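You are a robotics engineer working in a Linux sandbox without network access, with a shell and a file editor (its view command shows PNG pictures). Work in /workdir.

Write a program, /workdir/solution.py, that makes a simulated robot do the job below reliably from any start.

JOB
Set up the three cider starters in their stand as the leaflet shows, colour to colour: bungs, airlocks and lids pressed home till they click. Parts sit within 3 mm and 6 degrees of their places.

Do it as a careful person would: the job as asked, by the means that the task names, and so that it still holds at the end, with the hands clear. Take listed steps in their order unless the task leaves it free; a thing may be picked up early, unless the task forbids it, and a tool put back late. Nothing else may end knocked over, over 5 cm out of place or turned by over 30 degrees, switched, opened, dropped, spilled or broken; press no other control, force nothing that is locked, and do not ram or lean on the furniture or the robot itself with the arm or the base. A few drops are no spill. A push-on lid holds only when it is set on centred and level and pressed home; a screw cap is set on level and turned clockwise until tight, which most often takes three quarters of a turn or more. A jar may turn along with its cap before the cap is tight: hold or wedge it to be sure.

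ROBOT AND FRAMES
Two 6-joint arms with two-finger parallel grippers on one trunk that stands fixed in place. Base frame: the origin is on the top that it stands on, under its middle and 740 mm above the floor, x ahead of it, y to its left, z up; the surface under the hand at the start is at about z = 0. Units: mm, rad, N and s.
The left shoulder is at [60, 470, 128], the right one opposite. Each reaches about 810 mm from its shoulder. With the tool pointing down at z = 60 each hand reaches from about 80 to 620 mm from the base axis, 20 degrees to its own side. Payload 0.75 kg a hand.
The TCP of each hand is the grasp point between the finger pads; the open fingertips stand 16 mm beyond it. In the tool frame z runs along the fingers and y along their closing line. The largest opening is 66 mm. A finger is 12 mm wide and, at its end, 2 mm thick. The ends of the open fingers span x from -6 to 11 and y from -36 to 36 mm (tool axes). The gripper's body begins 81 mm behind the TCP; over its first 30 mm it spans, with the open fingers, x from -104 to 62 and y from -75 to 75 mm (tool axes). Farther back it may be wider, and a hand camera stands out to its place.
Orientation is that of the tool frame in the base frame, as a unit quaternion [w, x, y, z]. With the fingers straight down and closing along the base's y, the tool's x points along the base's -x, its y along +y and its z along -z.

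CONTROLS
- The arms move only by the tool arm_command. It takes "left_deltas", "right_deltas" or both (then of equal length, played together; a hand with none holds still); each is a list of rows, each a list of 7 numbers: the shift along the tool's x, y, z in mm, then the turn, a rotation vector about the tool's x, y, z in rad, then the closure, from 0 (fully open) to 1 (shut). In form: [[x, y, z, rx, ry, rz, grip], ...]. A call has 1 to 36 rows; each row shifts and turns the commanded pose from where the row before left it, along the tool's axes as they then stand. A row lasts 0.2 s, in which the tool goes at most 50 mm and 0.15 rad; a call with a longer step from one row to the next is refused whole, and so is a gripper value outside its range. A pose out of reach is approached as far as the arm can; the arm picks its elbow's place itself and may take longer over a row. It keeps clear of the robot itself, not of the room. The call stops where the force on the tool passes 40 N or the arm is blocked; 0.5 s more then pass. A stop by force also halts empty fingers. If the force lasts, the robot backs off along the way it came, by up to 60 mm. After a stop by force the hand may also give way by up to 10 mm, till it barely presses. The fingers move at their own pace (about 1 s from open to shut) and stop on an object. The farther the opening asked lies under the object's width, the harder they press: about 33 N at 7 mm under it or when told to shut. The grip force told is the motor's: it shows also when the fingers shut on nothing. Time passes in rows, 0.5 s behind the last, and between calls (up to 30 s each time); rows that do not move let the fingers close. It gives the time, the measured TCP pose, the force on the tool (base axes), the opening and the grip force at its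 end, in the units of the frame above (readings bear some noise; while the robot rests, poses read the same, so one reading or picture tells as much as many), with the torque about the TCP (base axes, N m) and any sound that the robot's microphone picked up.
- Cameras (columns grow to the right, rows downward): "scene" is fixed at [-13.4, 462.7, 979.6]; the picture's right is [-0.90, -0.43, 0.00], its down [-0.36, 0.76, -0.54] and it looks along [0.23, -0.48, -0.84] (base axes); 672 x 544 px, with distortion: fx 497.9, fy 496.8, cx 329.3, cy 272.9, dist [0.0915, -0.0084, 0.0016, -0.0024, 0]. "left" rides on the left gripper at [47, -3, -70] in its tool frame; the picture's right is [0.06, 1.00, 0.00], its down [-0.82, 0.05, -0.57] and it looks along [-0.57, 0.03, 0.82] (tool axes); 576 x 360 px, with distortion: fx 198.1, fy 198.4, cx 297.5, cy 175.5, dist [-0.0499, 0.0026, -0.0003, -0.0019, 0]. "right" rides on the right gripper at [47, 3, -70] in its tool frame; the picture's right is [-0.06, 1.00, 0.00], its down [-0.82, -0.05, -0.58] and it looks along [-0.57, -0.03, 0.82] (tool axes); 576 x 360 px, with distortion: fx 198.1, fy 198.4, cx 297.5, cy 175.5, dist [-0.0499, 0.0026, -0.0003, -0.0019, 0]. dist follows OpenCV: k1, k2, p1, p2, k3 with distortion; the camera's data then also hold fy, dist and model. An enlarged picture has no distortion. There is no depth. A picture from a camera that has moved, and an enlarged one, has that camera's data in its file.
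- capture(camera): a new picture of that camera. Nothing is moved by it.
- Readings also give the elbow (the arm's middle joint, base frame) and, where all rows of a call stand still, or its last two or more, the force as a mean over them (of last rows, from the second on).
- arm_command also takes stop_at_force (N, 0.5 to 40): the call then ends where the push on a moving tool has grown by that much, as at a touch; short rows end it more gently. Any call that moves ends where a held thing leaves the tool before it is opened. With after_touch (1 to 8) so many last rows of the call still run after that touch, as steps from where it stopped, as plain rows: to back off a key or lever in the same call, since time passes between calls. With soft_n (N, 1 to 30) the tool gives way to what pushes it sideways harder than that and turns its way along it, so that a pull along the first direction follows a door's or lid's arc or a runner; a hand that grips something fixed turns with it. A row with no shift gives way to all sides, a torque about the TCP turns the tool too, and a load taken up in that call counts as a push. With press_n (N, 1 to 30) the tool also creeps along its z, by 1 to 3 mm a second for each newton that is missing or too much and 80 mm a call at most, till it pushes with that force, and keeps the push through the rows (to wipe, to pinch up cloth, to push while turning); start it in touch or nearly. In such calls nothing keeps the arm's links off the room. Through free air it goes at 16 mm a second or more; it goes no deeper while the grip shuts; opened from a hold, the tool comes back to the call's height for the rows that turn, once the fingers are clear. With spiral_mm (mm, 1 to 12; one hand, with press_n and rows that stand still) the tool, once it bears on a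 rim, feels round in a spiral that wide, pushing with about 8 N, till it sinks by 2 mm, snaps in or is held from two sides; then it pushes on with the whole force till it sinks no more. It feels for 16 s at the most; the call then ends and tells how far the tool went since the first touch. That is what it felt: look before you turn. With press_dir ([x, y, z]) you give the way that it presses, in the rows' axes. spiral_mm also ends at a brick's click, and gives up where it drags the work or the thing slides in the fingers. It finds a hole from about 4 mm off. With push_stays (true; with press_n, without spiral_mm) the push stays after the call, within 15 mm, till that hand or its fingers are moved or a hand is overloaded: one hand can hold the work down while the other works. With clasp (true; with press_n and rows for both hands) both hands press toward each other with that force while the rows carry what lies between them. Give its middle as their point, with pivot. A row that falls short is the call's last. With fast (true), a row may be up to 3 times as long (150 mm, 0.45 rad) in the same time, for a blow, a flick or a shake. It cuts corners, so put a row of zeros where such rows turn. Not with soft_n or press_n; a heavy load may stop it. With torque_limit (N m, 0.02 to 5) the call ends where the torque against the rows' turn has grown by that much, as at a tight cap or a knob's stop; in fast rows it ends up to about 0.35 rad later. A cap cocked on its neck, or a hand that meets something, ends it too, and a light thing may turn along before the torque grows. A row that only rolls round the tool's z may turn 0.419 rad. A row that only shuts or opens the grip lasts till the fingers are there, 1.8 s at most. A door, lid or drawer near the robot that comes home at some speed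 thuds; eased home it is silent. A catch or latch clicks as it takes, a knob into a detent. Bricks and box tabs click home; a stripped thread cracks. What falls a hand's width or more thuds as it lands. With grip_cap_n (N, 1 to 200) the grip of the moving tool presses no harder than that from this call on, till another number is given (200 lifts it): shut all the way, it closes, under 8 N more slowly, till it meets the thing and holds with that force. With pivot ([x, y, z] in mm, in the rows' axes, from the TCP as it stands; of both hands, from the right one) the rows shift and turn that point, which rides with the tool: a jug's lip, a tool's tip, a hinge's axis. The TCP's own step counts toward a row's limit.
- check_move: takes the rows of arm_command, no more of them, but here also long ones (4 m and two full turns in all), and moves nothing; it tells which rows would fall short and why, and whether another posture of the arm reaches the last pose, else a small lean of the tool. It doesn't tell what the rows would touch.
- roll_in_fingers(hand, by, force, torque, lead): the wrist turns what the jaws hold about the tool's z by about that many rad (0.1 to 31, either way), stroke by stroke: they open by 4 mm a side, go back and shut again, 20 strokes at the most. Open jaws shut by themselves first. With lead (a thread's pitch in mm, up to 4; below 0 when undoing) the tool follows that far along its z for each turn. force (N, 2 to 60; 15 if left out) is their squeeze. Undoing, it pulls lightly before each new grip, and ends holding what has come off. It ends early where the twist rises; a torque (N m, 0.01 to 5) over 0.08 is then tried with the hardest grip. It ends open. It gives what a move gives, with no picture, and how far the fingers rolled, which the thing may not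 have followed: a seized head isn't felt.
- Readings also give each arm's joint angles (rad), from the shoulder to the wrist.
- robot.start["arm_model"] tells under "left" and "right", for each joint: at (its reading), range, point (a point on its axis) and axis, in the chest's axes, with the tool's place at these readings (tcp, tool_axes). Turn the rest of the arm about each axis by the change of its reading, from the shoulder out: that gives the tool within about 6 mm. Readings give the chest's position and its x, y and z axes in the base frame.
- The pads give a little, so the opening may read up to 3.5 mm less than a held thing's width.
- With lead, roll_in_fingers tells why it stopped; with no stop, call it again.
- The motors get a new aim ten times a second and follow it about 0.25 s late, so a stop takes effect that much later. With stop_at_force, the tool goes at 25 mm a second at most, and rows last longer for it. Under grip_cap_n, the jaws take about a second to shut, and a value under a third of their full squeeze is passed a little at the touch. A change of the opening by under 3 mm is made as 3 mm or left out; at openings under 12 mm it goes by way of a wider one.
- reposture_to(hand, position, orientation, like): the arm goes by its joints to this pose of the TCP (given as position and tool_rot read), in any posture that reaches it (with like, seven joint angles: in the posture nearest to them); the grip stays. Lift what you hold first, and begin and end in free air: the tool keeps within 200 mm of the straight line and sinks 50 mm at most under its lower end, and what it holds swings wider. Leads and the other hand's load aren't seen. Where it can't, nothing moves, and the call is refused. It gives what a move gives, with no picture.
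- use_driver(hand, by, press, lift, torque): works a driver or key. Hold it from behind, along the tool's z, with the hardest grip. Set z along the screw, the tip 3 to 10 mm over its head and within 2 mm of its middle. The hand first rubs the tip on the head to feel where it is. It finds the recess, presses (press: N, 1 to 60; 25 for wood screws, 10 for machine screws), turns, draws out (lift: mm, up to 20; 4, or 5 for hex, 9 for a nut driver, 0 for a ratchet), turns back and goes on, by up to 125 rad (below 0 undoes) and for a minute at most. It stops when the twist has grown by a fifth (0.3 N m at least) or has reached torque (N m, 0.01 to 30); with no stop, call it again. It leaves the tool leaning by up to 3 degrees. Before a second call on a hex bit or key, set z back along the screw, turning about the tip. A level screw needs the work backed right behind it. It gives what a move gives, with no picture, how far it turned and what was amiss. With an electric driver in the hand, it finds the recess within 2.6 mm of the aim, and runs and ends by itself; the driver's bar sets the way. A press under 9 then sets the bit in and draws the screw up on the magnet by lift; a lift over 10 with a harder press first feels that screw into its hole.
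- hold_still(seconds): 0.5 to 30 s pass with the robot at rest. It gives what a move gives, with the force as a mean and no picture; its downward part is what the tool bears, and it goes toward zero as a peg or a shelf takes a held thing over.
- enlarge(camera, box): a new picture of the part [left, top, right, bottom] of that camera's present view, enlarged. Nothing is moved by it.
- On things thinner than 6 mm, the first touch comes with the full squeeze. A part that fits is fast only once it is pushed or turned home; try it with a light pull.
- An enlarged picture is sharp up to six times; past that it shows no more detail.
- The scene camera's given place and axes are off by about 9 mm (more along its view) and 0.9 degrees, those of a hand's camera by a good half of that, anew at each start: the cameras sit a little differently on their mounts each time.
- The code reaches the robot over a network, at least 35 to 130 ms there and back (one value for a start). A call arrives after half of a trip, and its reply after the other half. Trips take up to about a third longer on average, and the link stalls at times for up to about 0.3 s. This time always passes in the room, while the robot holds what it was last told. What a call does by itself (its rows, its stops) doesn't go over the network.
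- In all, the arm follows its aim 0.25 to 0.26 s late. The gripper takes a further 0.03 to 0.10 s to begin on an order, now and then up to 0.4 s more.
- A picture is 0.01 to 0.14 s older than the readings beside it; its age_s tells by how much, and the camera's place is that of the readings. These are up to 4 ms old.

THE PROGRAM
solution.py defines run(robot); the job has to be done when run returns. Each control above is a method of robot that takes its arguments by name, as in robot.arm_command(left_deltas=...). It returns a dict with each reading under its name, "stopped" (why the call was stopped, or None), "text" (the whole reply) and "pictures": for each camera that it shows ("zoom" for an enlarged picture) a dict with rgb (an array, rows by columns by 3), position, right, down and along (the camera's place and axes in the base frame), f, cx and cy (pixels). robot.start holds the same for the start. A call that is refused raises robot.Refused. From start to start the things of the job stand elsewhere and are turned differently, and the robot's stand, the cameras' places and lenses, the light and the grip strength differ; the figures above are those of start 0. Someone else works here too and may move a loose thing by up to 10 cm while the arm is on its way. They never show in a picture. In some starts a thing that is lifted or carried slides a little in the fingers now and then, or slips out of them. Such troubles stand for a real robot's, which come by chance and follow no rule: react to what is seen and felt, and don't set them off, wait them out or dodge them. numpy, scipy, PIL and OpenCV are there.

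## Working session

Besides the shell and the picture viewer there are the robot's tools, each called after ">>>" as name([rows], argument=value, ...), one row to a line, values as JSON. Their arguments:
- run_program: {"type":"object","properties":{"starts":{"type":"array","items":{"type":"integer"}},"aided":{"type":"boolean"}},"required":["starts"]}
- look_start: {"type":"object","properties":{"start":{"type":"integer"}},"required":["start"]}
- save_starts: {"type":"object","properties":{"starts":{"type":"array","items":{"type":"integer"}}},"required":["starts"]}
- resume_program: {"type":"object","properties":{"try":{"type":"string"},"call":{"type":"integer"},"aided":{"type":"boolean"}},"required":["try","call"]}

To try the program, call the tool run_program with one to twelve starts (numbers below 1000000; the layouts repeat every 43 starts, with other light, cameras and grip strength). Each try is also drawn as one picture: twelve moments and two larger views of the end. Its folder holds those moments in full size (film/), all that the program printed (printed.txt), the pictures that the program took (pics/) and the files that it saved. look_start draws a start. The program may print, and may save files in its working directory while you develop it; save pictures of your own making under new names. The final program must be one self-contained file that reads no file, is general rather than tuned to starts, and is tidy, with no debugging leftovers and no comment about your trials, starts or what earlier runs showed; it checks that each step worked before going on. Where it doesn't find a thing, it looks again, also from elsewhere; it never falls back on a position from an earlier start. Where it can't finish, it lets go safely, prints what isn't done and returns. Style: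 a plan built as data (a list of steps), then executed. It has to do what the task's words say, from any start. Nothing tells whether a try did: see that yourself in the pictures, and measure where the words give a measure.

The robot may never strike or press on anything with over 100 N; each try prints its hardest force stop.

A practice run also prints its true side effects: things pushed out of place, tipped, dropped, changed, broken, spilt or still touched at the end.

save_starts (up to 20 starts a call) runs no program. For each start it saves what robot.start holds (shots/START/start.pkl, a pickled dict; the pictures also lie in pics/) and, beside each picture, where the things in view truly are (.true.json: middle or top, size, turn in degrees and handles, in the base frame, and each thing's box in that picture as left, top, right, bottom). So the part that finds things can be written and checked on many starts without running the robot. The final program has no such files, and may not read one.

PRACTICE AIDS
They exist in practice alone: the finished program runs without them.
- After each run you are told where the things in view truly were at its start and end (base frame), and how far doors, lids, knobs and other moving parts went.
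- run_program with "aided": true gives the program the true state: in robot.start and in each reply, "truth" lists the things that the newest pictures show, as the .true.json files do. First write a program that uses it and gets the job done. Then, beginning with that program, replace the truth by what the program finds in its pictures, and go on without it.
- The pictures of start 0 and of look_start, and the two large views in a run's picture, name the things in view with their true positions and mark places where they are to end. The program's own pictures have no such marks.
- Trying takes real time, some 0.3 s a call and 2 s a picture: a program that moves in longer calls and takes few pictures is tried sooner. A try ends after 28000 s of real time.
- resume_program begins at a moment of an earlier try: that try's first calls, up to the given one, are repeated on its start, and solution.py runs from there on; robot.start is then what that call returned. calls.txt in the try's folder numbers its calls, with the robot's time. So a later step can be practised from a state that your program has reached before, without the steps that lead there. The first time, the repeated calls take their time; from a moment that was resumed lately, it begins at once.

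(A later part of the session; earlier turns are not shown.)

```bash
cd /workdir && cat src/10_base.py src/20_vision.py
```

```text
"""Sets up the three cider starters in their stand, in the leaflet's order.

The hand cameras find the things by their colour and outline.  The same
sightings calibrate both arms.  Each step of PLAN fetches one part, by way of
the table if one arm cannot do it alone, fits it and checks that it is home.
Units are mm, rad and N, in the base frame unless said otherwise.
"""
from contextlib import contextmanager
from dataclasses import dataclass
from functools import cache
from itertools import permutations

import cv2
import numpy as np
from scipy.sparse.csgraph import dijkstra
from scipy.spatial.transform import Rotation

COLOURS = ("yellow", "green", "red")
KINDS = ("bottle", "bung", "airlock", "bell", "lid")
HANDS = ("left", "right")
X, Y, Z = np.eye(3)
DOWN = np.diag([-1.0, 1.0, -1.0])


@dataclass
class Fitting:
    """How a kind of part goes into a starter.  The last heights are above its place."""
    width: float       # between the fingers
    height: float      # of its middle above the table, once it is home
    sight: float       # from here the hand's camera sees what takes the part
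    entry: float       # here the part first meets what takes it
    let_go: float      # here it is let go
    push: float = 0    # how hard it is pushed before that


FITTINGS = {
    "bottle": Fitting(width=34, height=69, sight=55, entry=24, let_go=0),
    "bung": Fitting(width=33, height=131, sight=55, entry=12, let_go=1),
    "airlock": Fitting(width=34, height=157, sight=27, entry=20, let_go=1, push=14),
    "bell": Fitting(width=22, height=165, sight=78, entry=42, let_go=23),
    "lid": Fitting(width=41, height=189, sight=55, entry=6.5, let_go=1),
}
PLAN = [
    ("make_room", "bung"), ("make_room", "airlock"), ("make_room", "bell"), ("make_room", "lid"),
    ("fit_all", "bottle"), ("fit_all", "bung"), ("fit_all", "airlock"), ("fit_all", "bell"), ("fit_all", "lid"),
]


class Trouble(Exception):
    """A move or a check did not turn out as planned."""


# ---------------------------------------------------------------- geometry

def rot(vector):
    vector = np.asarray(vector, float)
    return Rotation.from_rotvec(vector.reshape(-1, 3)).as_matrix().reshape(vector.shape[:-1] + (3, 3))


def rotvec(matrix):
    return Rotation.from_matrix(matrix).as_rotvec()


def norm(v):
    return np.linalg.norm(v, axis=-1)


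def unit(v):
    return v / np.maximum(norm(v), 1e-12)[..., None]


def ramp(value, low, high):
    return np.clip((value - low) / (high - low), 0, 1)


def wrap(angle):
    return (angle + np.pi) % (2 * np.pi) - np.pi


def skew(v):
    return np.array([[0, -v[2], v[1]], [v[2], 0, -v[0]], [-v[1], v[0], 0]])


def swing(a, b):
    """The shortest turn, as a rotation vector, from direction a to direction b."""
    cross = np.cross(a, b)
    return unit(cross) * np.arctan2(norm(cross), a @ b)


def heading(yaw):
    return np.array([np.cos(yaw), np.sin(yaw), 0.0])


def grid(*axes):
    return np.stack(np.meshgrid(*axes, indexing="ij"), -1).reshape(-1, len(axes)).astype(float)


def frame(position=(0, 0, 0), rotation=np.eye(3)):
    """Poses as 4 x 4 matrices."""
    position, rotation = np.asarray(position, float), np.asarray(rotation, float)
    pose = np.zeros(np.broadcast_shapes(position.shape[:-1], rotation.shape[:-2]) + (4, 4))
    pose[..., :3, :3], pose[..., :3, 3], pose[..., 3, 3] = rotation, position, 1
    return pose


def inverse(pose):
    return np.linalg.inv(pose)


def place(pose, points):
    return points @ np.swapaxes(pose[..., :3, :3], -1, -2) + pose[..., None, :3, 3]


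def origin(pose):
    return pose[..., :3, 3]


def axis(pose):
    return pose[..., :3, 2]


def nudge(pose, shift=(0, 0, 0), turn=(0, 0, 0)):
    """The pose shifted, and turned about its own origin, along the outer axes."""
    return frame(origin(pose) + shift, rot(turn) @ pose[..., :3, :3])


def gap(a, b):
    """The shift and the turn that lead from pose a to pose b."""
    return np.r_[origin(b) - origin(a), rotvec(b[:3, :3] @ a[:3, :3].T)]


def hand_pose(yaw, lean=0.0):
    """Fingers down, or leaning towards the heading yaw; the camera is on the near side."""
    return rot(np.multiply.outer(yaw, Z)) @ rot(np.multiply.outer(lean, -Y)) @ DOWN


# ------------------------------------------------------------------ shapes

def rings(*profile):
    """Points on circles about z, given as (radius, height)."""
    t = np.linspace(0, 2 * np.pi, 48, endpoint=False)
    return np.vstack([np.c_[r * np.cos(t), r * np.sin(t), np.full(len(t), z)] for r, z in profile])


@dataclass
class Edge:
    """A feature to look for: a convex body's outline, or with `inner` a line that has that point inside."""
    points: np.ndarray
    ink: str = "own"
    inner: np.ndarray = None
    near_side: bool = False


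def rim(radius, z, ink="any", near_side=False):
    points = rings((radius, z))
    return Edge(np.r_[points, points[:1]], ink, np.array([0, 0, z]), near_side)


def raised(edge, z):
    return Edge(edge.points + z * Z, edge.ink, None if edge.inner is None else edge.inner + z * Z, edge.near_side)


def finger_edges(opening):
    line = np.array([[14.9, 17.6, -20], [7.7, 1.5, 16], [7.7, 0, 16], [-2.3, 0, 16], [-15.2, 3.6, -20]])
    line = line + Y * opening / 2
    return [Edge(line * [1, s, 1], "dark", (line[0] + line[4]) * [0.5, 0.5 * s, 0.5]) for s in (1, -1)]


SOCKETS = {"yellow": -95.0, "green": 0.0, "red": 95.0}
OUTLINES = {
    "stand": [Edge(grid([-150, 150], [-48, 48], [-16, 16]), "wood")]
    + [Edge(grid([x - 35, x + 35], [-46, -35], [16.2]), colour) for colour, x in SOCKETS.items()],
    "bottle": [Edge(rings((25.5, -57), (25.5, 15)), "any"), Edge(rings((28.2, -25), (28.2, 5)), "any"),
               rim(28.2, -25, near_side=True), rim(28.2, 5, near_side=True), rim(25.5, 15, near_side=True)],
    "bung": [Edge(rings((16.5, -1), (16.5, 12), (15.5, 13))), Edge(rings((10.5, -13), (11.7, -10), (11.7, -1)))],
    "airlock": [Edge(rings((17, -13), (17, 33))), Edge(rings((3, -33), (4, -30), (4, -13)))],
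    "bell": [Edge(rings((11, -17), (11, 17)))],
    "lid": [Edge(rings((20.5, -5.5), (20.5, 4.5), (19.5, 5.5)))],
}
CLOSE_UPS = dict(OUTLINES, **{
    "stand": OUTLINES["stand"] + [Edge(rim(31, 16).points + [x, 4, 0], "any", np.array([x, 4, 16])) for x in SOCKETS.values()],
    "bottle": [Edge(rings((28, -25), (28, 19)), "any"), rim(12, 61), rim(17, 61)] + OUTLINES["bottle"][2:],
})
# What shows of a starter, by its topmost part, over its foot on the table.
COLUMN = Edge(rings((16.5, 130), (17, 144), (17, 190)))
STARTERS = {
    "bottle": [raised(edge, FITTINGS["bottle"].height) for edge in CLOSE_UPS["bottle"]],
    "bung": [raised(OUTLINES["bung"][0], FITTINGS["bung"].height), rim(4.4, 143)],
    "airlock": [COLUMN, rim(14.5, 190), rim(17, 190, near_side=True)],
    "bell": [COLUMN, rim(14.5, 190), rim(17, 190, near_side=True)],
    "lid": [COLUMN, raised(OUTLINES["lid"][0], FITTINGS["lid"].height)],
}
RESTS = {"stand": [(0, 16)], "holder": [(0, 13)], "leaflet": [(0, 0)], "bottle": [(0, 61)],
         "bung": [(0, 13)], "airlock": [(np.pi / 2, 17)], "bell": [(0, 17)], "lid": [(0, 5.5)]}


# ------------------------------------------------------------------ vision

class View:
    """One picture, its camera's pose, and how strongly each pixel shows each colour ("ink")."""

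    def __init__(self, picture, light=None):
        self.rgb = np.asarray(picture["rgb"])
        self.size = np.array(self.rgb.shape[1::-1])
        axes = np.c_[picture["right"], picture["down"], picture["along"]]
        self.pose = frame(picture["position"], Rotation.from_matrix(axes).as_matrix())
        self.focal = np.array([picture["f"], picture.get("fy", picture["f"])])
        self.middle = np.array([picture["cx"], picture["cy"]])
        self.distortion = picture.get("dist", [0] * 5)
        self.light = self.table_light() if light is None else light
        self.ink = self.inks()

    def shades(self):
        smooth = cv2.GaussianBlur(self.rgb.astype(np.float32), (0, 0), 0.8) + 4
        red, green, blue = np.moveaxis(smooth, 2, 0)
        return np.log(red / green), np.log(blue / green), green

    def table_light(self):
        """The table's tint and brightness, against which all colours are judged."""
        a, b, level = self.shades()
        table = (a > 0) & (a < 0.3) & (b < -0.15) & (b > -0.5) & (level > 0.55 * np.percentile(level, 85))
        table |= table.sum() < 500
        return np.array([np.median(c[table]) for c in (a, b, level)], np.float32)

    def inks(self):
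        a, b, level = self.shades()
        a, b, level = a - self.light[0], b - self.light[1], level / self.light[2]
        ink = {
            "red": ramp(a, 0.2, 0.5) * ramp(b, -0.2, 0) * ramp(level * np.exp(a), 0.22, 0.4),
            "green": ramp(-a, 0.2, 0.4) * ramp(-b, -0.2, -0.05),
            "yellow": ramp(-b, 0.12, 0.36) * ramp(-abs(a - 0.06), -0.3, -0.15),
            "white": ramp(b, 0.05, 0.17) * ramp(level, 0.4, 0.6) * ramp(-abs(a + 0.1), -0.25, -0.15),
            "wood": ramp(-level, -0.75, -0.55) * ramp(a, -0.05, 0.05),
            "table": ramp(-abs(a), -0.14, -0.08) * ramp(-abs(b), -0.16, -0.09) * ramp(level, 0.4, 0.55),
        }
        ink["level"] = ramp(level / cv2.GaussianBlur(level, (0, 0), 12), 0.6, 1.4)
        ink["juice"] = np.maximum.reduce([ramp(-b, 0.1, 0.3), ink["red"], ink["green"]])
        ink["dark"] = ramp(-level, -0.65, -0.42) * (1 - ink["juice"]) * ramp(-a, -0.2, -0.08)
        _, labels = cv2.connectedComponents(cv2.morphologyEx(np.uint8(ink["dark"] > 0.6), cv2.MORPH_OPEN, np.ones((5, 5))))
        fingers = np.isin(labels, np.r_[labels[-1], labels[:, 0], labels[:, -1]]) & (labels > 0)
        ink["blocked"] = cv2.dilate(np.uint8(fingers), np.ones((7, 7)))
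        return {name: (value * 255.0).astype(np.uint8) for name, value in ink.items()}

    def distort(self, flat):
        k1, k2, p1, p2, _ = self.distortion
        x, y = flat[..., 0], flat[..., 1]
        r = np.minimum(x * x + y * y, 6)
        skewed = np.stack([2 * p1 * x * y + p2 * (r + 2 * x * x), p1 * (r + 2 * y * y) + 2 * p2 * x * y], -1)
        return flat * (1 + k1 * r + k2 * r * r)[..., None] + skewed

    def local(self, points):
        return (points - origin(self.pose)) @ self.pose[:3, :3]

    def project(self, points):
        local = self.local(points)
        flat = np.clip(local[..., :2] / np.maximum(local[..., 2:], 1e-3), -4, 4)
        return self.distort(flat) * self.focal + self.middle

    def ground(self, pixel, z):
        """Where the ray through a pixel meets the height z; None if it does not go down."""
        flat = seen = (np.asarray(pixel) - self.middle) / self.focal
        for _ in range(8):
            flat = flat + seen - self.distort(flat)
        ray = unit(self.pose[:3, :3] @ np.r_[flat, 1])
        return origin(self.pose) + ray * (z - self.pose[2, 3]) / ray[2] if ray[2] < -0.2 else None

    def sample(self, image, pixels):
        flat = pixels.reshape(-1, 2).astype(np.float32)
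        padded = np.resize(flat, (len(flat) // 1024 + 1, 1024, 2))
        values = cv2.remap(image, padded, None, cv2.INTER_LINEAR, borderMode=cv2.BORDER_REPLICATE)
        return values.reshape(-1, *image.shape[2:])[:len(flat)].reshape(pixels.shape[:-1] + image.shape[2:]) / 255.0

    def inside(self, pixels):
        return ((pixels > 3) & (pixels < self.size - 4)).all(-1)

    def sees(self, pixels):
        return self.inside(pixels) & (self.sample(self.ink["blocked"], pixels) < 0.5)

    def hull(self, edge, pose):
        """The corners of a convex body's outline; None if it reaches behind the camera."""
        local = self.local(place(pose, edge.points))
        if local[:, 2].min() < 8:
            return None
        return edge.points[cv2.convexHull((local[:, :2] / local[:, 2:] * 500).astype(np.float32), returnPoints=False)[:, 0]]

    def contour(self, edges, colour, pose):
        """Points along a shape's edges: (ink, points in the shape's frame, pixels, outward normals)."""
        found = []
        hulls = [None if e.inner is not None else self.hull(e, pose) for e in edges]
        for edge, hull in zip(edges, hulls):
            if edge.inner is None and hull is None:
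                continue
            line = edge.points if hull is None else np.r_[hull, hull[:1]]
            local = self.local(place(pose, line))
            depth = np.maximum(local[:, 2:], 8)
            run = np.r_[0, np.cumsum(norm(np.diff(local[:, :2] / depth, axis=0)))] * self.focal[0]
            count = int(np.clip(run[-1] / 2.5, 12, 140))
            at = (np.arange(count) + 0.5) * run[-1] / count
            k = np.clip(np.searchsorted(run, at) - 1, 0, len(line) - 2)
            share = ((at - run[k]) / np.maximum(run[k + 1] - run[k], 1e-9))[:, None]
            share = share * depth[k] / (share * depth[k] + (1 - share) * depth[k + 1])
            points = line[k] + share * (line[k + 1] - line[k])
            pixels = self.project(place(pose, points))
            along = unit(self.project(place(pose, points + 0.05 * unit(line[k + 1] - line[k]))) - pixels)
            normals = along[:, ::-1] * [1, -1]
            keep = self.inside(pixels)
            if hull is None:
                outward = self.project(place(pose, points + 0.01 * (points - edge.inner))) - pixels
                normals = normals * np.sign((normals * outward).sum(1))[:, None]
                if edge.near_side:
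                    camera = place(inverse(pose), origin(self.pose)[None])
                    keep &= (unit(points - edge.inner) * unit(camera - points)).sum(1) > 0.02
            for other, body in zip(edges, hulls):
                if hull is not None and body is not None and other is not edge and other.ink == edge.ink:
                    polygon = self.project(place(pose, body)).astype(np.float32)
                    keep &= [cv2.pointPolygonTest(polygon, tuple(p), True) < -1.0 for p in pixels]
            found.append((colour if edge.ink == "own" else edge.ink, points, pixels, normals, keep))
        return found

    def step(self, ink, pixels, normals, width=2.0):
        """How much the ink falls off across the given contour points."""
        if ink == "any":
            change = self.sample(self.rgb, pixels - normals * width) - self.sample(self.rgb, pixels + normals * width)
            return np.minimum(norm(change) * 1000 / self.light[2], 1)
        return self.sample(self.ink[ink], pixels - normals * width) - self.sample(self.ink[ink], pixels + normals * width)

    def nearest_edges(self, ink, pixels, normals, reach):
        """The offsets along the normals to the edges in the picture, and which of them are clear."""
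        offsets = np.arange(-reach, reach + 0.1, 0.5)
        across = normals[:, None]
        line = pixels[:, None] + across * offsets[:, None]
        strength = sum(self.step(ink, line, across, width) for width in (1.0, 2.0)) / 2
        best = np.argmax(strength * (1 - 0.4 * (offsets / reach) ** 2), 1)
        offset = offsets[best]
        for _ in range(2):
            colours = self.sample(self.rgb, pixels[:, None] + across * (offset[:, None] + np.arange(-3, 3.1, 0.5))[..., None])
            outer = colours[:, -3:].mean(1, keepdims=True)
            contrast = colours[:, :3].mean(1, keepdims=True) - outer
            share = np.clip(((colours - outer) * contrast).sum(2) / ((contrast ** 2).sum(2) + 1e-9), 0, 1)
            offset = offset + np.clip((share.sum(1) - 6.5) / 2, -1, 1)
        return offset, (strength.max(1) > 0.25) & (norm(contrast[:, 0]) * 255 > 0.07 * self.light[2])

    def trace(self, edges, colour, pose, reach):
        """Matches a shape's contour: (points, pixels found, normals, points in sight, points in all)."""
        parts, in_sight, total = [np.zeros((0, 7))], 0, 0
        for ink, points, pixels, normals, keep in self.contour(edges, colour, pose):
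            total += (keep | ~self.inside(pixels)).sum()
            if ink != "dark":
                keep = keep & self.sees(pixels)
            if keep.any():
                points, pixels, normals = points[keep], pixels[keep], normals[keep]
                offset, clear = self.nearest_edges(ink, pixels, normals, reach)
                parts.append(np.c_[points, pixels + normals * offset[:, None], normals][clear])
                in_sight += keep.sum()
        return (*np.split(np.vstack(parts), [3, 5], axis=1), in_sight, total)

    def silhouette(self, edges, pose):
        mask = np.zeros(self.rgb.shape[:2], np.uint8)
        for hull in (self.hull(e, pose) for e in edges if e.inner is None):
            if hull is not None:
                cv2.fillPoly(mask, [np.round(self.project(place(pose, hull)) * 8).astype(np.int32)], 1, shift=3)
        return mask > 0

    def block(self, edges, pose):
        """Marks what a shape hides as out of sight."""
        self.ink["blocked"] |= 255 * cv2.dilate(np.uint8(self.silhouette(edges, pose)), np.ones((9, 9)))


@dataclass
class Fit:
    """A fitted pose; `support` is the share of the contour in sight that lies on edges in the picture."""
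    pose: np.ndarray
    support: float = 0.0
    in_sight: float = 0.0
    information: np.ndarray = None
    pull: np.ndarray = None


def fit_shape(views, edges, colour, guess, spread, reaches=(5, 3, 2), start=None):
    """Moves a shape from `guess`, which is good to `spread` (shift, turn), onto its edges in the views."""
    prior = np.diag(1 / np.r_[spread, 0.3] ** 2)
    pose, swell = guess if start is None else start, 0.0
    for reach in reaches:
        traces = [view.trace(edges, colour, pose, reach) for view in views]
        if sum(len(t[0]) for t in traces) < 8:
            return Fit(guess)
        for _ in range(2):
            steps = np.r_[np.zeros((1, 6)), np.diag([0.01] * 3 + [1e-4] * 3)]
            poses = nudge(pose, steps[:, :3], steps[:, 3:])
            misses = np.hstack([((view.project(place(poses, points)) - pixels) * normals).sum(-1)
                                for view, (points, pixels, normals, _, _) in zip(views, traces)])
            slope = np.c_[(misses[1:] - misses[0]).T / steps[1:].sum(1), np.ones(misses.shape[1])]
            miss = misses[0] + swell
            weight = 1 / (1 + (miss / (0.3 * reach)) ** 2) / 0.5 ** 2
            information, pull = slope.T @ (slope * weight[:, None]), slope.T @ (weight * miss)
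            change = -np.linalg.solve(information + prior, pull + prior @ np.r_[gap(guess, pose), swell])
            pose, swell = nudge(pose, change[:3], change[3:6]), swell + change[6]
    pull = pull + information @ change
    pull[6] += prior[6, 6] * swell
    coupling = information[:6, 6] / (information[6, 6] + prior[6, 6])
    in_sight = sum(t[3] for t in traces)
    return Fit(pose, (abs(miss + slope @ change) < 1.2).sum() / in_sight, in_sight / sum(t[4] for t in traces),
               information[:6, :6] - np.outer(coupling, information[6, :6]), pull[:6] - coupling * pull[6])


def best_shift(views, edges, colour, pose, shifts, width=2.0):
    """The pose, moved by that one of the shifts which puts most of the contour on edges."""
    score = np.zeros(len(shifts))
    for view in views:
        for ink, points, _, normals, keep in view.contour(edges, colour, pose):
            keep[1::2] = False
            if keep.any():
                pixels = view.project(place(pose, points[keep]) + shifts[:, None])
                score += (view.step(ink, pixels, normals[keep], width) * view.inside(pixels)).sum(1)
    return nudge(pose, shifts[np.argmax(score)])


def rest_poses(kind, yaws=12):
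    """The ways in which a small part can rest on the table, over the origin."""
    poses = []
    for tilt, z in RESTS[kind]:
        lying = 0.1 < tilt < 3
        for yaw in np.arange(yaws if lying else 1) * 2 * np.pi / yaws:
            poses.append(frame(z * Z, rot(yaw * Z) @ rot(tilt * Y)))
    return poses


def blobs(view, colour):
    """The patches of one colour that could be a small part on the table: (mask, middle)."""
    mask = cv2.morphologyEx(np.uint8(view.ink[colour] > 110), cv2.MORPH_CLOSE, np.ones((3, 3)))
    count, labels, stats, middles = cv2.connectedComponentsWithStats(mask)
    for k in range(1, count):
        spot = view.ground(middles[k], 15)
        if spot is None or stats[k, 4] < 50:
            continue
        local = view.local(spot)
        area = stats[k, 4] * local[2] ** 3 / norm(local) / view.focal.prod()
        if norm(local) < 620 and 220 < area < 2900:
            outline = cv2.findContours(np.uint8(labels == k), cv2.RETR_EXTERNAL, cv2.CHAIN_APPROX_SIMPLE)[0]
            blob = cv2.drawContours(np.zeros_like(mask), outline, -1, 1, -1)
            around = cv2.dilate(blob, np.ones((13, 13))) > cv2.dilate(blob, np.ones((7, 7)))
            if np.mean(np.maximum(view.ink["table"], view.ink["wood"])[around]) > 130:
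                yield blob > 0, middles[k]


def overlap(view, blob, kind, pose):
    shape = view.silhouette(OUTLINES[kind], pose)
    return (shape & blob).sum() / max((shape | blob).sum(), 1)


def recognise(view, colour, blob, middle, doubt):
    """The kind of part that matches a blob best, as (overlap, kind, fit); the camera's pose is good to `doubt`."""
    best = (0, None, None)
    for kind in ("bell",) if colour == "white" else ("bung", "airlock", "lid"):
        guesses = [nudge(pose, view.ground(middle, pose[2, 3]) * [1, 1, 0]) for pose in rest_poses(kind)]
        scores = [overlap(view, blob, kind, pose) for pose in guesses]
        for k in np.argsort(scores)[::-1][:3]:
            if scores[k] > max(0.5, max(scores) - 0.1):
                spread = [10, 10, doubt[0], doubt[1], doubt[1], 0.3]
                fit = fit_shape([view], OUTLINES[kind], colour, guesses[k], spread, (4, 3, 2))
                score = overlap(view, blob, kind, fit.pose) * fit.support
                if score > best[0]:
                    best = (score, kind, fit)
    return best


def small_parts(view, doubt=(1.5, 0.01)):
    """The small parts that lie free in a view, as (score, kind, colour, fit)."""
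    for colour in COLOURS + ("white",):
        for blob, middle in blobs(view, colour):
            score, kind, fit = recognise(view, colour, blob, middle, doubt)
            if kind and fit.in_sight > 0.6:
                yield score, kind, colour, fit


def facing(views, pose):
    """The views that have a place in sight."""
    return [v for v in views if v.local(origin(pose))[2] > 0 and norm(v.local(origin(pose))) < 620 and v.sees(v.project(origin(pose)[None]))[0]]


def top_view(views, inks, z):
    """The inks at height z over the cells of TABLE, as the views that see a cell best show them."""
    points = grid(*TABLE, [z])
    total, weights = np.zeros((len(points), len(inks))), np.full(len(points), 1e-3)
    for view in views:
        local = view.local(points)
        near = np.flatnonzero((local[:, 2] > 0.45 * norm(local)) & (norm(local) < 750))
        pixels = view.project(points[near])
        weight = view.sees(pixels) * (300 / norm(local[near])) ** 4
        total[near] += view.sample(np.dstack([view.ink[name] for name in inks] * 2)[..., :max(len(inks), 2)], pixels)[:, :len(inks)] * weight[:, None]
        weights[near] += weight
    return dict(zip(inks, np.float32(total / weights[:, None]).T.reshape(-1, len(TABLE[0]), len(TABLE[1]))))


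def match(views, z, probes, yaws):
    """The score and pose of the best place for a flat pattern of probes (ink, weight, points) at height z."""
    maps = top_view(views, list(dict.fromkeys(ink for ink, _, _ in probes)), z)
    cell, best = TABLE[0][1] - TABLE[0][0], (-np.inf, None)
    for yaw in yaws:
        score = 0
        for ink, weight, points in probes:
            cells = np.round(points @ rot(yaw * Z)[:2, :2].T / cell).astype(int)
            half = abs(cells).max()
            kernel = np.zeros((2 * half + 1,) * 2, np.float32)
            np.add.at(kernel, tuple((cells + half).T), weight / len(points))
            score = score + cv2.filter2D(maps[ink], -1, kernel, borderType=cv2.BORDER_CONSTANT)
        i, j = np.unravel_index(np.argmax(score), score.shape)
        if score[i, j] > best[0]:
            best = (score[i, j], frame([TABLE[0][i], TABLE[1][j], 0], rot(yaw * Z)))
    return best


def span(low, high, step=4):
    return np.arange(low, high + 0.1, step)


TABLE = (span(-160, 840), span(-900, 900))
PATTERNS = {
    "stand": (32, [(colour, 0.25, grid(span(x - 30, x + 30), [-42, -39])) for colour, x in SOCKETS.items()]
              + [("wood", 0.25, grid(span(-140, 140, 8), [-28, 40])), ("wood", -0.25, grid(span(-140, 140, 8), [-66, 66]))],
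              np.radians(span(0, 357, 3))),
    "holder": (26, [("level", 1, grid(span(-80, 80), [-17, -13, 13, 17])), ("level", -0.8, grid(span(-80, 80), [-27, 27])),
                    ("level", 0.6, grid([-80, -72, -28, 28, 72, 80], span(-12, 12))), ("level", -0.2, grid([-90, 90], span(-16, 16))),
                    ("level", -0.6, grid([-55, 0, 55], [0]))], np.radians(span(0, 175, 5))),
    "leaflet": (0, [("white", 1, grid([6, 14], span(-200, 200, 8))), ("white", -1, grid([-6, -14], span(-200, 200, 8))),
                    ("table", 0.5, grid([-14, 14], [-230, -220, 220, 230])), ("table", 0.5, grid([-14], span(-200, 200, 8)))], np.radians(span(-40, 40, 2))),
}


PATTERN_SCORES = {"stand": 0.55, "holder": 0.5, "leaflet": 0.9}
LEAFLET_LEAN = 0.33


def bottle_votes(views, cells):
    """For upright bottles standing on the cells: how well the views agree, and the band's red and green."""
    votes, weights = np.zeros((len(cells), 3)), np.full(len(cells), 0.7)
    for view in views:
        towards = origin(view.pose) - cells - 40 * Z
        local = -towards @ view.pose[:3, :3]
        near = np.flatnonzero((local[:, 2] > 0.45 * norm(local)) & (norm(local) < 650) & (unit(towards)[:, 2] < 0.92))
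        facing = np.arctan2(towards[near, 1], towards[near, 0])[:, None]

        def probe(ink, radius, angles, heights):
            a, z = grid(angles, heights).T
            ring = np.stack([radius * np.cos(facing + a), radius * np.sin(facing + a), z + 0 * facing], -1)
            return view.sample(view.ink[ink], view.project(cells[near, None] + ring))

        seen = view.sees(view.project(cells[near] + 30 * Z)) & view.sees(view.project(cells[near] + 5 * Z))
        weights[near] += seen
        juicy = seen & (probe("juice", 25, [0], [20])[:, 0] > 0.2)
        near, facing = near[juicy], facing[juicy]
        if len(near):
            red, green, yellow, white = (probe(ink, 28, span(-1.2, 1.2, 0.3), [40, 51, 62]) for ink in ("red", "green", "yellow", "white"))
            band = np.minimum(red + green + yellow + white, 1).mean(1) * (0.3 + 0.7 * ramp((red + green + white).mean(1), 0.02, 0.15))
            juice = probe("yellow", 25, [-0.9, 0, 0.9], [12, 26]).mean(1) - probe("juice", 36, [-1.5, 0, 1.5], [-2]).mean(1) / 2
            score = band * np.maximum(juice, 0) * (1 - probe("juice", 35, [-1.5, 1.5], [25, 50]).mean(1))
            votes[near] += score[:, None] * np.c_[np.ones(len(near)), red.mean(1), green.mean(1)]
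    return votes[:, 0] / weights, votes[:, 1:] / (votes[:, :1] + 1e-6)


def bottles(views):
    """The bottles that stand in the views, as (score, colour, pose), the surest first."""
    cells = grid(*TABLE, [0])
    votes, bands = bottle_votes(views, cells)
    found = []
    while votes.max() > 0.04 and len(found) < 10:
        k = np.argmax(votes)
        pose = frame(cells[k] + 61 * Z)
        seen = facing(views, pose)
        pose = best_shift(seen, OUTLINES["bottle"], None, pose, grid(span(-12, 12, 2), span(-12, 12, 2), [0]), 1.5)
        fit = fit_shape(seen, OUTLINES["bottle"], None, pose, [5, 5, 0.1, 1e-3, 1e-3, 1e-3], (3, 2, 2))
        found.append((min(votes[k], 0.2) + fit.support, COLOURS[np.argmax([0.07, bands[k, 1], bands[k, 0]])], fit.pose))
        votes[norm(cells - cells[k]) < 45] = 0
    return sorted((f for f in found if f[0] > 0.58), key=lambda f: -f[0])
```

```bash
cd /workdir && cat src/30_kin.py src/40_arm.py src/50_calib.py src/60_room.py
```

```text
# -------------------------------------------------------------- kinematics

class Chain:
    """One arm's six joints: pan, shoulder, elbow, roll, wrist and tool roll."""

    JOINTS = [0, 1, 3, 4, 5, 6]
    TOOL = np.array([[0, 0, 1.0], [0, 1, 0], [-1, 0, 0]])

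    def __init__(self, model, chest):
        points, at = np.array(model["point"]), model["at"]
        side = np.sign(model["axis"][0][2])
        self.signs = np.array([side, 1, 1, side, 1, side])
        self.limits = np.array(model["range"])[self.JOINTS]
        self.shoulder = points[1] + chest
        upper = points[3] - points[1]
        self.lengths = norm(np.array([upper, points[5] - points[3], model["tcp"] - points[5]]))
        self.bend = np.arctan2(upper @ heading(side * at[0]), upper[2]) - at[1]

    def angles(self, readings):
        return np.array(readings)[self.JOINTS] * self.signs

    def links(self, q):
        """The tool's pose, and each joint's axis and a point on it."""
        q = np.asarray(q)
        turn = lambda about, angle: rot(np.multiply.outer(angle, about))
        pan = turn(Z, q[..., 0])
        fore = pan @ turn(Y, q[..., 1] + q[..., 2] - np.pi / 2)
        hand = fore @ turn(X, q[..., 3]) @ turn(Y, q[..., 4])
        elbow = self.shoulder + self.lengths[0] * (pan @ turn(Y, q[..., 1] + self.bend))[..., 2]
        wrist = elbow + self.lengths[1] * fore[..., 0]
        pose = frame(wrist + self.lengths[2] * hand[..., 0], hand @ turn(X, q[..., 5]) @ self.TOOL)
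        shoulder = np.broadcast_to(self.shoulder, elbow.shape)
        axes = np.stack([pan[..., 2], pan[..., 1], pan[..., 1], fore[..., 0], hand[..., 1], hand[..., 0]], -2)
        return pose, axes, np.stack([shoulder, shoulder, elbow, wrist, wrist, wrist], -2)

    def pose(self, q):
        return self.links(q)[0]

    def jacobian(self, q):
        pose, axes, points = self.links(q)
        return np.swapaxes(np.concatenate([np.cross(axes, origin(pose)[..., None, :] - points), axes], -1), -1, -2)

    def solve(self, pose, flipped=False):
        """The joint angles for tool poses, with the elbow up; NaN where out of reach."""
        upper, fore, tool = self.lengths
        wrist = origin(pose) - tool * axis(pose) - self.shoulder
        pan, span = np.arctan2(wrist[..., 1], wrist[..., 0]), norm(wrist)
        with np.errstate(invalid="ignore"):
            at_shoulder = np.arccos((upper ** 2 + span ** 2 - fore ** 2) / (2 * upper * span))
            at_elbow = np.arccos((upper ** 2 + fore ** 2 - span ** 2) / (2 * upper * fore))
        lift = np.arccos(wrist[..., 2] / span) - at_shoulder - self.bend
        elbow = np.pi - at_elbow + self.bend
        forearm = rot(np.multiply.outer(pan, Z)) @ rot(np.multiply.outer(np.nan_to_num(lift + elbow) - np.pi / 2, Y))
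        rest = np.swapaxes(forearm, -1, -2) @ pose[..., :3, :3] @ self.TOOL.T
        s = np.where(flipped, -1, 1)
        return np.stack([pan, lift, elbow, np.arctan2(s * rest[..., 1, 0], -s * rest[..., 2, 0]),
                         s * np.arccos(np.clip(rest[..., 0, 0], -1, 1)),
                         np.arctan2(s * rest[..., 0, 1], s * rest[..., 0, 2])], -1)

    def room(self, q):
        """How far the joints are from their stops and from the stretched elbow."""
        low = np.maximum(self.limits[:, 0], [-9, -9, self.bend + 0.1, -9, -9, -9])
        return np.nan_to_num(np.minimum(q - low, self.limits[:, 1] - q).min(-1), nan=-1)


# -------------------------------------------------------------------- arms

class Arm:
    """One arm: its readings, its calibration and its moves.  `pose` is where the hand truly is."""

    # Expected size of the errors that calibration finds: the arm's base (shift, turn), five joint
    # offsets, four joints' sag, two link lengths and the camera's mount (shift, turn).
    ERROR_SPREAD = np.r_[[6, 6, 3], np.radians([0.4, 0.4, 1.5]), np.radians([1, 1, 3, 3, 3]),
                         np.radians([0.15] * 4), [0.7, 0.7], [6, 6, 6], np.radians([0.7] * 3)]
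    STIFFNESS = np.array([43, 265, 227, 10.4, 37, 10.4]) * 1000
    MAX_ROWS = 36

    def __init__(self, robot, name):
        self.robot, self.name = robot, name
        self.side = 1 if name == "left" else -1
        self.chain = Chain(robot.start["arm_model"][name], np.array(robot.start["chest position"]))
        self.errors = np.zeros(len(self.ERROR_SPREAD))
        self.closure = 0.0
        self.held, self.in_hand = None, None
        self.clicks = 0
        self.lead = np.zeros(6)
        self.take(robot.start)
        self.wide = View(robot.start["pictures"][name])
        self.mount = inverse(self.pose) @ self.wide.pose

    def take(self, reply):
        """Keeps the readings of a reply."""
        w, x, y, z = reply[self.name + "_tool_rot"]
        reading = frame(reply[self.name + "_position"], Rotation.from_quat([x, y, z, w]).as_matrix())
        q = self.chain.angles(reply[self.name + "_joint angles"])
        for _ in range(2):
            slope = self.chain.jacobian(q) * np.array([10] * 3 + [1500] * 3)[:, None]
            miss = gap(self.chain.pose(q), reading) * np.array([10] * 3 + [1500] * 3)
            q = q + np.linalg.solve(slope.T @ slope + np.eye(6) * 500 ** 2, slope.T @ miss)
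        self.q = q
        self.opening = reply[self.name + "_gripper_width"]

    def true_pose(self, q, errors=None):
        """Where the hand is at these joint readings."""
        e = self.errors if errors is None else errors
        pose, axes, points = self.chain.links(q)
        levers = np.cross(axes, origin(pose)[..., None, :] - points)[..., 1:5, 2] / 300
        slip = np.zeros(np.broadcast_shapes(np.shape(q), e[..., :6].shape))
        slip[..., 1:] += e[..., 6:11]
        slip[..., 1:5] += e[..., 11:15] * levers
        pose, _, points = self.chain.links(q + slip)
        stretch = (unit(np.diff(points[..., 1:4, :], axis=-2)) * e[..., 15:17, None]).sum(-2)
        tilt = frame(self.chain.shoulder + e[..., :3], rot(e[..., 3:6]))
        return tilt @ frame(stretch - self.chain.shoulder) @ pose

    def camera_in_hand(self, errors=None):
        e = self.errors if errors is None else errors
        return frame(origin(self.mount) + e[..., 17:20], rot(e[..., 20:23]) @ self.mount[:3, :3])

    def camera_pose(self, q, errors=None):
        return self.true_pose(q, errors) @ self.camera_in_hand(errors)

    @property
    def pose(self):
        return self.true_pose(self.q)

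    def joints(self, pose, flipped=False):
        """The joint readings at which the hand truly has these poses; NaN where out of reach."""
        e = self.errors
        base = frame(self.chain.shoulder + e[:3], rot(e[3:6])) @ frame(-self.chain.shoulder)
        return self.chain.solve(inverse(base) @ pose, flipped) - np.r_[0, e[6:11]]

    def exact_joints(self, pose, near):
        """The joint readings for one pose, in the posture of the readings `near`."""
        q = np.array(near)
        weights = np.array([1] * 3 + [150] * 3)
        for _ in range(6):
            slope = self.chain.jacobian(q) * weights[:, None]
            miss = gap(self.true_pose(q), pose) * weights
            q = q + np.clip(np.linalg.solve(slope.T @ slope + np.eye(6) * 25, slope.T @ miss), -0.3, 0.3)
        return q

    def command(self, rows, **options):
        reply = self.robot.arm_command(**{self.name + "_deltas": np.asarray(rows, float).tolist()}, **options)
        self.take(reply)
        self.clicks += any("snap" in sound or "click" in sound for sound in reply.get("heard", ()))
        return reply

    def softness(self, q):
        """How far each joint sags, and how far it trails its command before it moves."""
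        reach = norm((origin(self.chain.pose(q)) - self.chain.shoulder)[..., :2])[..., None] / 1000
        shoulder = np.eye(6)[1] * reach
        return (np.array([0, 0, 7, 0, 0, 0]) + 39 * shoulder) / 1000, (np.array([3, 7, 5, 1.5, 2, 2]) + 22 * shoulder) / 1000

    def give(self, q):
        """How far the hand gives way to each newton of a vertical push."""
        slope = self.chain.jacobian(q)
        return norm((slope[..., :3, :] * slope[..., 2:3, :] / self.STIFFNESS).sum(-1))

    def follow(self, goals, pace=1.0, push=None):
        """Turns the joints evenly to each goal in turn; `pace` is the share of the top speed.

        The command leads each joint by its stiction and, in touch with something, by what a downward `push` takes."""
        start, (sag, stiction) = self.q, self.softness(self.q)
        lead = np.clip(self.lead, -stiction, stiction)
        load, wanted = self.lead - lead, -(push or 0) * self.chain.jacobian(start)[2] / self.STIFFNESS
        aims = [start + self.lead - sag]
        for goal in goals:
            lead = np.where(abs(goal - start) > 0.0008, np.sign(goal - start) * self.softness(goal)[1], lead)
            ends = [q + lead + extra - self.softness(q)[0] for q, extra in ((start, load), (goal, wanted))]
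            fine = self.chain.pose(np.linspace(*ends, 13))
            steps = inverse(fine[:-1]) @ fine[1:]
            count = max(norm(origin(steps)).max() * 12 / 32, norm(rotvec(steps[:, :3, :3])).max() * 12 / 0.1, abs(goal - start).max() / 0.13)
            aims += list(np.linspace(*ends, int(count / pace) + 2)[1:])
            start, load = goal, wanted
        poses = self.chain.pose(aims)
        steps = inverse(poses[:-1]) @ poses[1:]
        rows = np.c_[origin(steps), rotvec(steps[:, :3, :3]), np.full(len(steps), self.closure)]
        for part in np.array_split(rows, -(-len(rows) // self.MAX_ROWS)):
            if self.command(part)["stopped"]:
                self.lead = np.zeros(6)
                raise Trouble("the %s hand met something" % self.name)
        self.lead = lead if push is None else start + lead + load - self.q

    def go(self, poses, pace=0.3, push=None):
        """Moves the hand through poses nearby."""
        self.follow([self.exact_joints(pose, self.q) for pose in poses], pace, push)

    def glide(self, pose, pace=0.5):
        """Moves the hand along a straight line."""
        way = gap(self.pose, pose)
        shares = np.linspace(0, 1, int(norm(way[:3]) / 40) + 2)[1:, None]
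        self.go(nudge(self.pose, way[:3] * shares, way[3:] * shares), pace)

    def descend(self, pose, heights):
        """Comes straight down towards a pose by way of these heights, and makes up for each miss."""
        for height in heights:
            self.glide(nudge(pose, height * Z), 0.4)
        for _ in range(4):
            miss = origin(pose) + heights[-1] * Z - origin(self.pose)
            if norm(miss[:2]) < 1.0 and abs(miss[2]) < 1.5:
                break
            self.go([nudge(self.pose, 0.8 * miss)])

    def sink(self, pose, step, push=0.0):
        """Goes a step down the vertical through a pose, against whatever is there.  Gives the height left."""
        miss = 0.6 * gap(self.pose, pose)
        self.go([nudge(self.pose, np.r_[miss[:2], -step], miss[3:])], 0.3, push)
        return self.pose[2, 3] - pose[2, 3]

    def lower(self, pose, height, push=2.0):
        """Sinks towards a height above a pose until it is there or something bears the hand.  Gives the height left."""
        left = self.pose[2, 3] - pose[2, 3]
        for _ in range(12):
            before, left = left, self.sink(pose, np.clip(left - height, 1, 6), push if left < height + 3 or height < 5 else 0)
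            if left < height + 0.7 or before - left < 0.7:
                break
        return left

    def push_home(self, pose, hardest, clicks):
        """Pushes down harder and harder until a click is heard."""
        for push in span(0, hardest, 3.5):
            if self.clicks == clicks:
                self.sink(pose, np.clip(self.pose[2, 3] - pose[2, 3], 1, 1 if push else 6), push)

    def rise(self):
        self.glide(nudge(self.pose, HOVER * Z))
        self.wait()

    def stir(self, pose, radius, push):
        """Circles over a pose with a light push, so that a part that is caught on a rim drops in."""
        turns = np.linspace(0, 1, 21)
        around = np.array([heading(4 * np.pi * t) * radius * min(1, 2.5 * t, 5 * (1 - t)) for t in turns])
        self.go(nudge(pose, around + (self.pose[2, 3] - pose[2, 3] - 2 - 2 * turns[:, None]) * Z), 0.5, push)

    def relax(self):
        self.follow([self.q], 0.5, 0.0)

    def wait(self, **options):
        self.command([[0] * 6 + [self.closure]], **options)

    def set_opening(self, opening, squeeze=200):
        self.closure = float(np.clip(1 - opening / 66, 0, 1))
        self.wait(grip_cap_n=squeeze)

    def look(self, box=None):
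        """A picture from the hand's camera, whole or enlarged."""
        if box is None:
            view = self.wide = View(self.robot.capture(camera=self.name)["pictures"][self.name])
        else:
            view = View(self.robot.enlarge(camera=self.name, box=[int(b) for b in box])["pictures"]["zoom"], self.wide.light)
        view.arm, view.q, view.pose = self, self.q, self.camera_pose(self.q)
        return view

    def zoom(self, points):
        """An enlarged picture that holds the given points; the fingers are masked."""
        wide = self.wide
        pixels = wide.project(place(wide.pose @ inverse(self.camera_pose(self.q)), points))
        half = np.clip((np.ptp(pixels, axis=0) / 2 / wide.size).max() + 0.04, 0.12, 0.5) * wide.size
        middle = np.clip((pixels.min(0) + pixels.max(0)) / 2, half, wide.size - half)
        view = self.look(np.r_[middle - half, middle + half])
        view.ink["blocked"][:] = 0
        view.block([Edge(finger[finger[:, 2] > -40, :3]) for finger in np.split(finger_balls(self.opening), 2)], self.pose)
        return view

    def grips(self, thing):
        return -8 < self.opening - FITTINGS[thing.kind].width < 3

    def hold(self, thing, pose):
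        """Notes that a thing is between the fingers, at this pose in the hand."""
        along = axis(pose)
        across = unit(np.cross(Y, along))
        self.held, self.in_hand = thing, frame(origin(pose), np.c_[across, np.cross(along, across), along])

    def aim(self, pose):
        """The hand's pose that brings the held thing to a pose with the least turn."""
        now = self.pose @ self.in_hand
        return frame(origin(pose), rot(swing(axis(now), axis(pose))) @ now[:3, :3]) @ inverse(self.in_hand)


# ------------------------------------------------------------- calibration

@dataclass(eq=False)
class Landmark:
    """Something that stood still while it was seen: its pose, first guess and the spread of that guess."""
    pose: np.ndarray
    spread: np.ndarray
    round: bool = True

    def __post_init__(self):
        self.guess = self.pose


class Sighting:
    """What one fit says about a landmark's pose in the camera's frame."""

    def __init__(self, view, landmark, fit, in_hand=False):
        self.arm, self.q = view.arm, view.q
        self.landmark, self.in_hand = landmark, in_hand
        self.seen = inverse(view.pose) @ fit.pose
        turn = np.kron(np.eye(2), view.pose[:3, :3].T)
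        information, pull = turn @ fit.information @ turn.T, turn @ fit.pull
        ray, noise = origin(self.seen), np.eye(6) * 0.01 ** 2 if in_hand else np.eye(6) * 0.04 ** 2
        noise[:3, :3] = np.eye(3) * (0.2 + 0.002 * norm(ray)) ** 2 + np.outer(ray, ray) * (0.004 + 4e-5 * norm(ray)) ** 2
        dull = np.linalg.inv(np.eye(6) + information @ noise)
        self.root = np.linalg.cholesky((dull @ information + information @ dull.T) / 2 + np.diag([1e-4] * 3 + [1] * 3)).T
        self.offset = np.linalg.solve(self.root.T, dull @ pull)

    def miss(self, camera):
        """The weighted miss, and its slope by a shift and turn of the landmark."""
        now = inverse(camera) @ self.landmark.pose
        change = gap(self.seen, now)
        if self.landmark.round:
            change[3:] = swing(axis(self.seen), axis(now))
        return self.root @ change + self.offset, self.root @ np.kron(np.eye(2), camera[:3, :3].T)


def calibrate(arms, sightings, limits=(4, 3)):
    """Adjusts the arms' errors and the landmarks to the sightings; misses beyond a limit count little."""
    count = len(Arm.ERROR_SPREAD)
    landmarks = list(dict.fromkeys(s.landmark for s in sightings))
    column = {landmark: 2 * count + 6 * k for k, landmark in enumerate(landmarks)}
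    spread = np.hstack([Arm.ERROR_SPREAD] * 2 + [landmark.spread for landmark in landmarks])
    probes = np.r_[np.zeros((1, count)), np.diag(Arm.ERROR_SPREAD * 1e-3)][:, None]
    for limit in limits:
        normal = np.diag(1 / spread ** 2)
        pull = normal @ np.hstack([arm.errors for arm in arms] + [gap(m.guess, m.pose) for m in landmarks])
        for index, arm in enumerate(arms):
            own = [s for s in sightings if s.arm is arm]
            if not own:
                continue
            cameras = arm.camera_pose(np.array([s.q for s in own]), arm.errors + probes)
            cameras[:, [s.in_hand for s in own]] = arm.camera_in_hand(arm.errors + probes)
            turns = cameras[1:, :, :3, :3] @ np.swapaxes(cameras[0, :, :3, :3], -1, -2)
            turns = turns[..., [2, 0, 1], [1, 2, 0]] / (Arm.ERROR_SPREAD * 1e-3)[:, None, None]
            shifts = (origin(cameras[1:]) - origin(cameras[0])) / (Arm.ERROR_SPREAD * 1e-3)[:, None, None]
            for k, sighting in enumerate(own):
                miss, slope = sighting.miss(cameras[0, k])
                lever = origin(sighting.landmark.pose) - origin(cameras[0, k])
                slope = np.c_[-slope @ np.c_[shifts[:, k] + np.cross(turns[:, k], lever), turns[:, k]].T, slope]
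                at = np.r_[index * count + np.arange(count), column[sighting.landmark] + np.arange(6)]
                sighting.error = norm(miss)
                weight = 1 / (1 + (sighting.error / limit) ** 2)
                normal[np.ix_(at, at)] += weight * slope.T @ slope
                pull[at] += weight * slope.T @ miss
        change = -spread * np.linalg.solve(normal * np.outer(spread, spread), pull * spread)
        for index, arm in enumerate(arms):
            arm.errors = arm.errors + change[index * count:][:count]
        for landmark, k in column.items():
            landmark.pose = nudge(landmark.pose, change[k:k + 3], change[k + 3:k + 6])


# --------------------------------------------------------------- clearance

def balls(points, radius):
    return np.c_[points, np.full(len(points), radius)]


def finger_balls(opening):
    z = np.array([16, 9, 1, -9, -20, -33, -47, -61, -75])
    back, front, thick = (np.interp(-z, [-16, 20, 60], v) for v in ([-2.3, -15.2, -20], [7.7, 15, 20], [1.5, 17.6, 32]))
    points = np.vstack([np.c_[x, y + opening / 2, z] for x, y in
                        ((back, 0 * z), (front, 0 * z), (back, thick / 3), (front, thick), ((back + front) / 2, thick))])
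    return balls(np.r_[points, points * [1, -1, 1]], 0)


# The hand's body and camera, and the forearm and upper arm by their share of the link: balls with a margin.
HAND_BALLS = np.vstack([
    balls(grid([-17, 17], span(-66, 66, 22), [-94]), 17),
    balls(grid([48], [-9, 9], [-70, -90]), 19),
    balls(grid([-82, -55], [-12, 12], [-113, -130]), 26),
    balls(grid([-15, 15], [-15, 15], [-115, -140]), 30),
    balls(grid([0], [0], [-170, -200]), 40),
])
# Solids of each kind: (half sizes of a box, or radius and half height of a cylinder; height of the middle).
SOLIDS = {
    "stand": [((150, 48, 16), 0)], "holder": [((85, 22, 13), 0)],
    "bottle": [((28, 44), -17), ((23, 4), 31), ((17, 13), 48)],
    "bung": [((16.5, 7), 6), ((11.7, 6), -7)], "airlock": [((17, 23), 10), ((4, 10), -23)],
    "bell": [((11, 17), 0)], "lid": [((20.5, 5.5), 0)],
    "mast": [((56, 40), 40), ((38, 600), 600)], "base": [((112, 10), 10), ((66, 75), 75)],
    "leaflet": [((3, 212, 145), 143)], "prop": [((60, 212, 60), 60)],
}


def surface(kind):
    """Points on a part's surface, in its own frame."""
    profile = [(size[0], z + h) for size, z in SOLIDS[kind] for h in np.linspace(-size[1], size[1], 2 + int(size[1] / 15))]
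    return rings(*profile)[::4]


def distance(kind, pose, points):
    """The distance of points from a thing's surface; below zero inside."""
    local, least = (points - origin(pose)) @ pose[:3, :3], np.inf
    for size, z in SOLIDS[kind]:
        flat = abs(local - z * Z)
        over = (flat if len(size) == 3 else np.stack([norm(flat[..., :2]), flat[..., 2]], -1)) - size
        least = np.minimum(least, norm(np.maximum(over, 0)) + np.minimum(over.max(-1), 0))
    return least


def arm_balls(arm, q, opening):
    """Balls (x, y, z, radius) that cover an arm at the joint readings q."""
    pose = arm.true_pose(q)
    elbow, wrist = np.moveaxis(arm.chain.links(q)[2][..., 2:4, None, :], -3, 0)
    share = np.linspace(0, 1, 7)[:, None]
    hand = np.vstack([finger_balls(opening), HAND_BALLS])
    points = np.concatenate([place(pose, hand[:, :3]), elbow + share * (wrist - elbow)], -2)
    return points, np.r_[hand[:, 3], [50] * len(share)]
```

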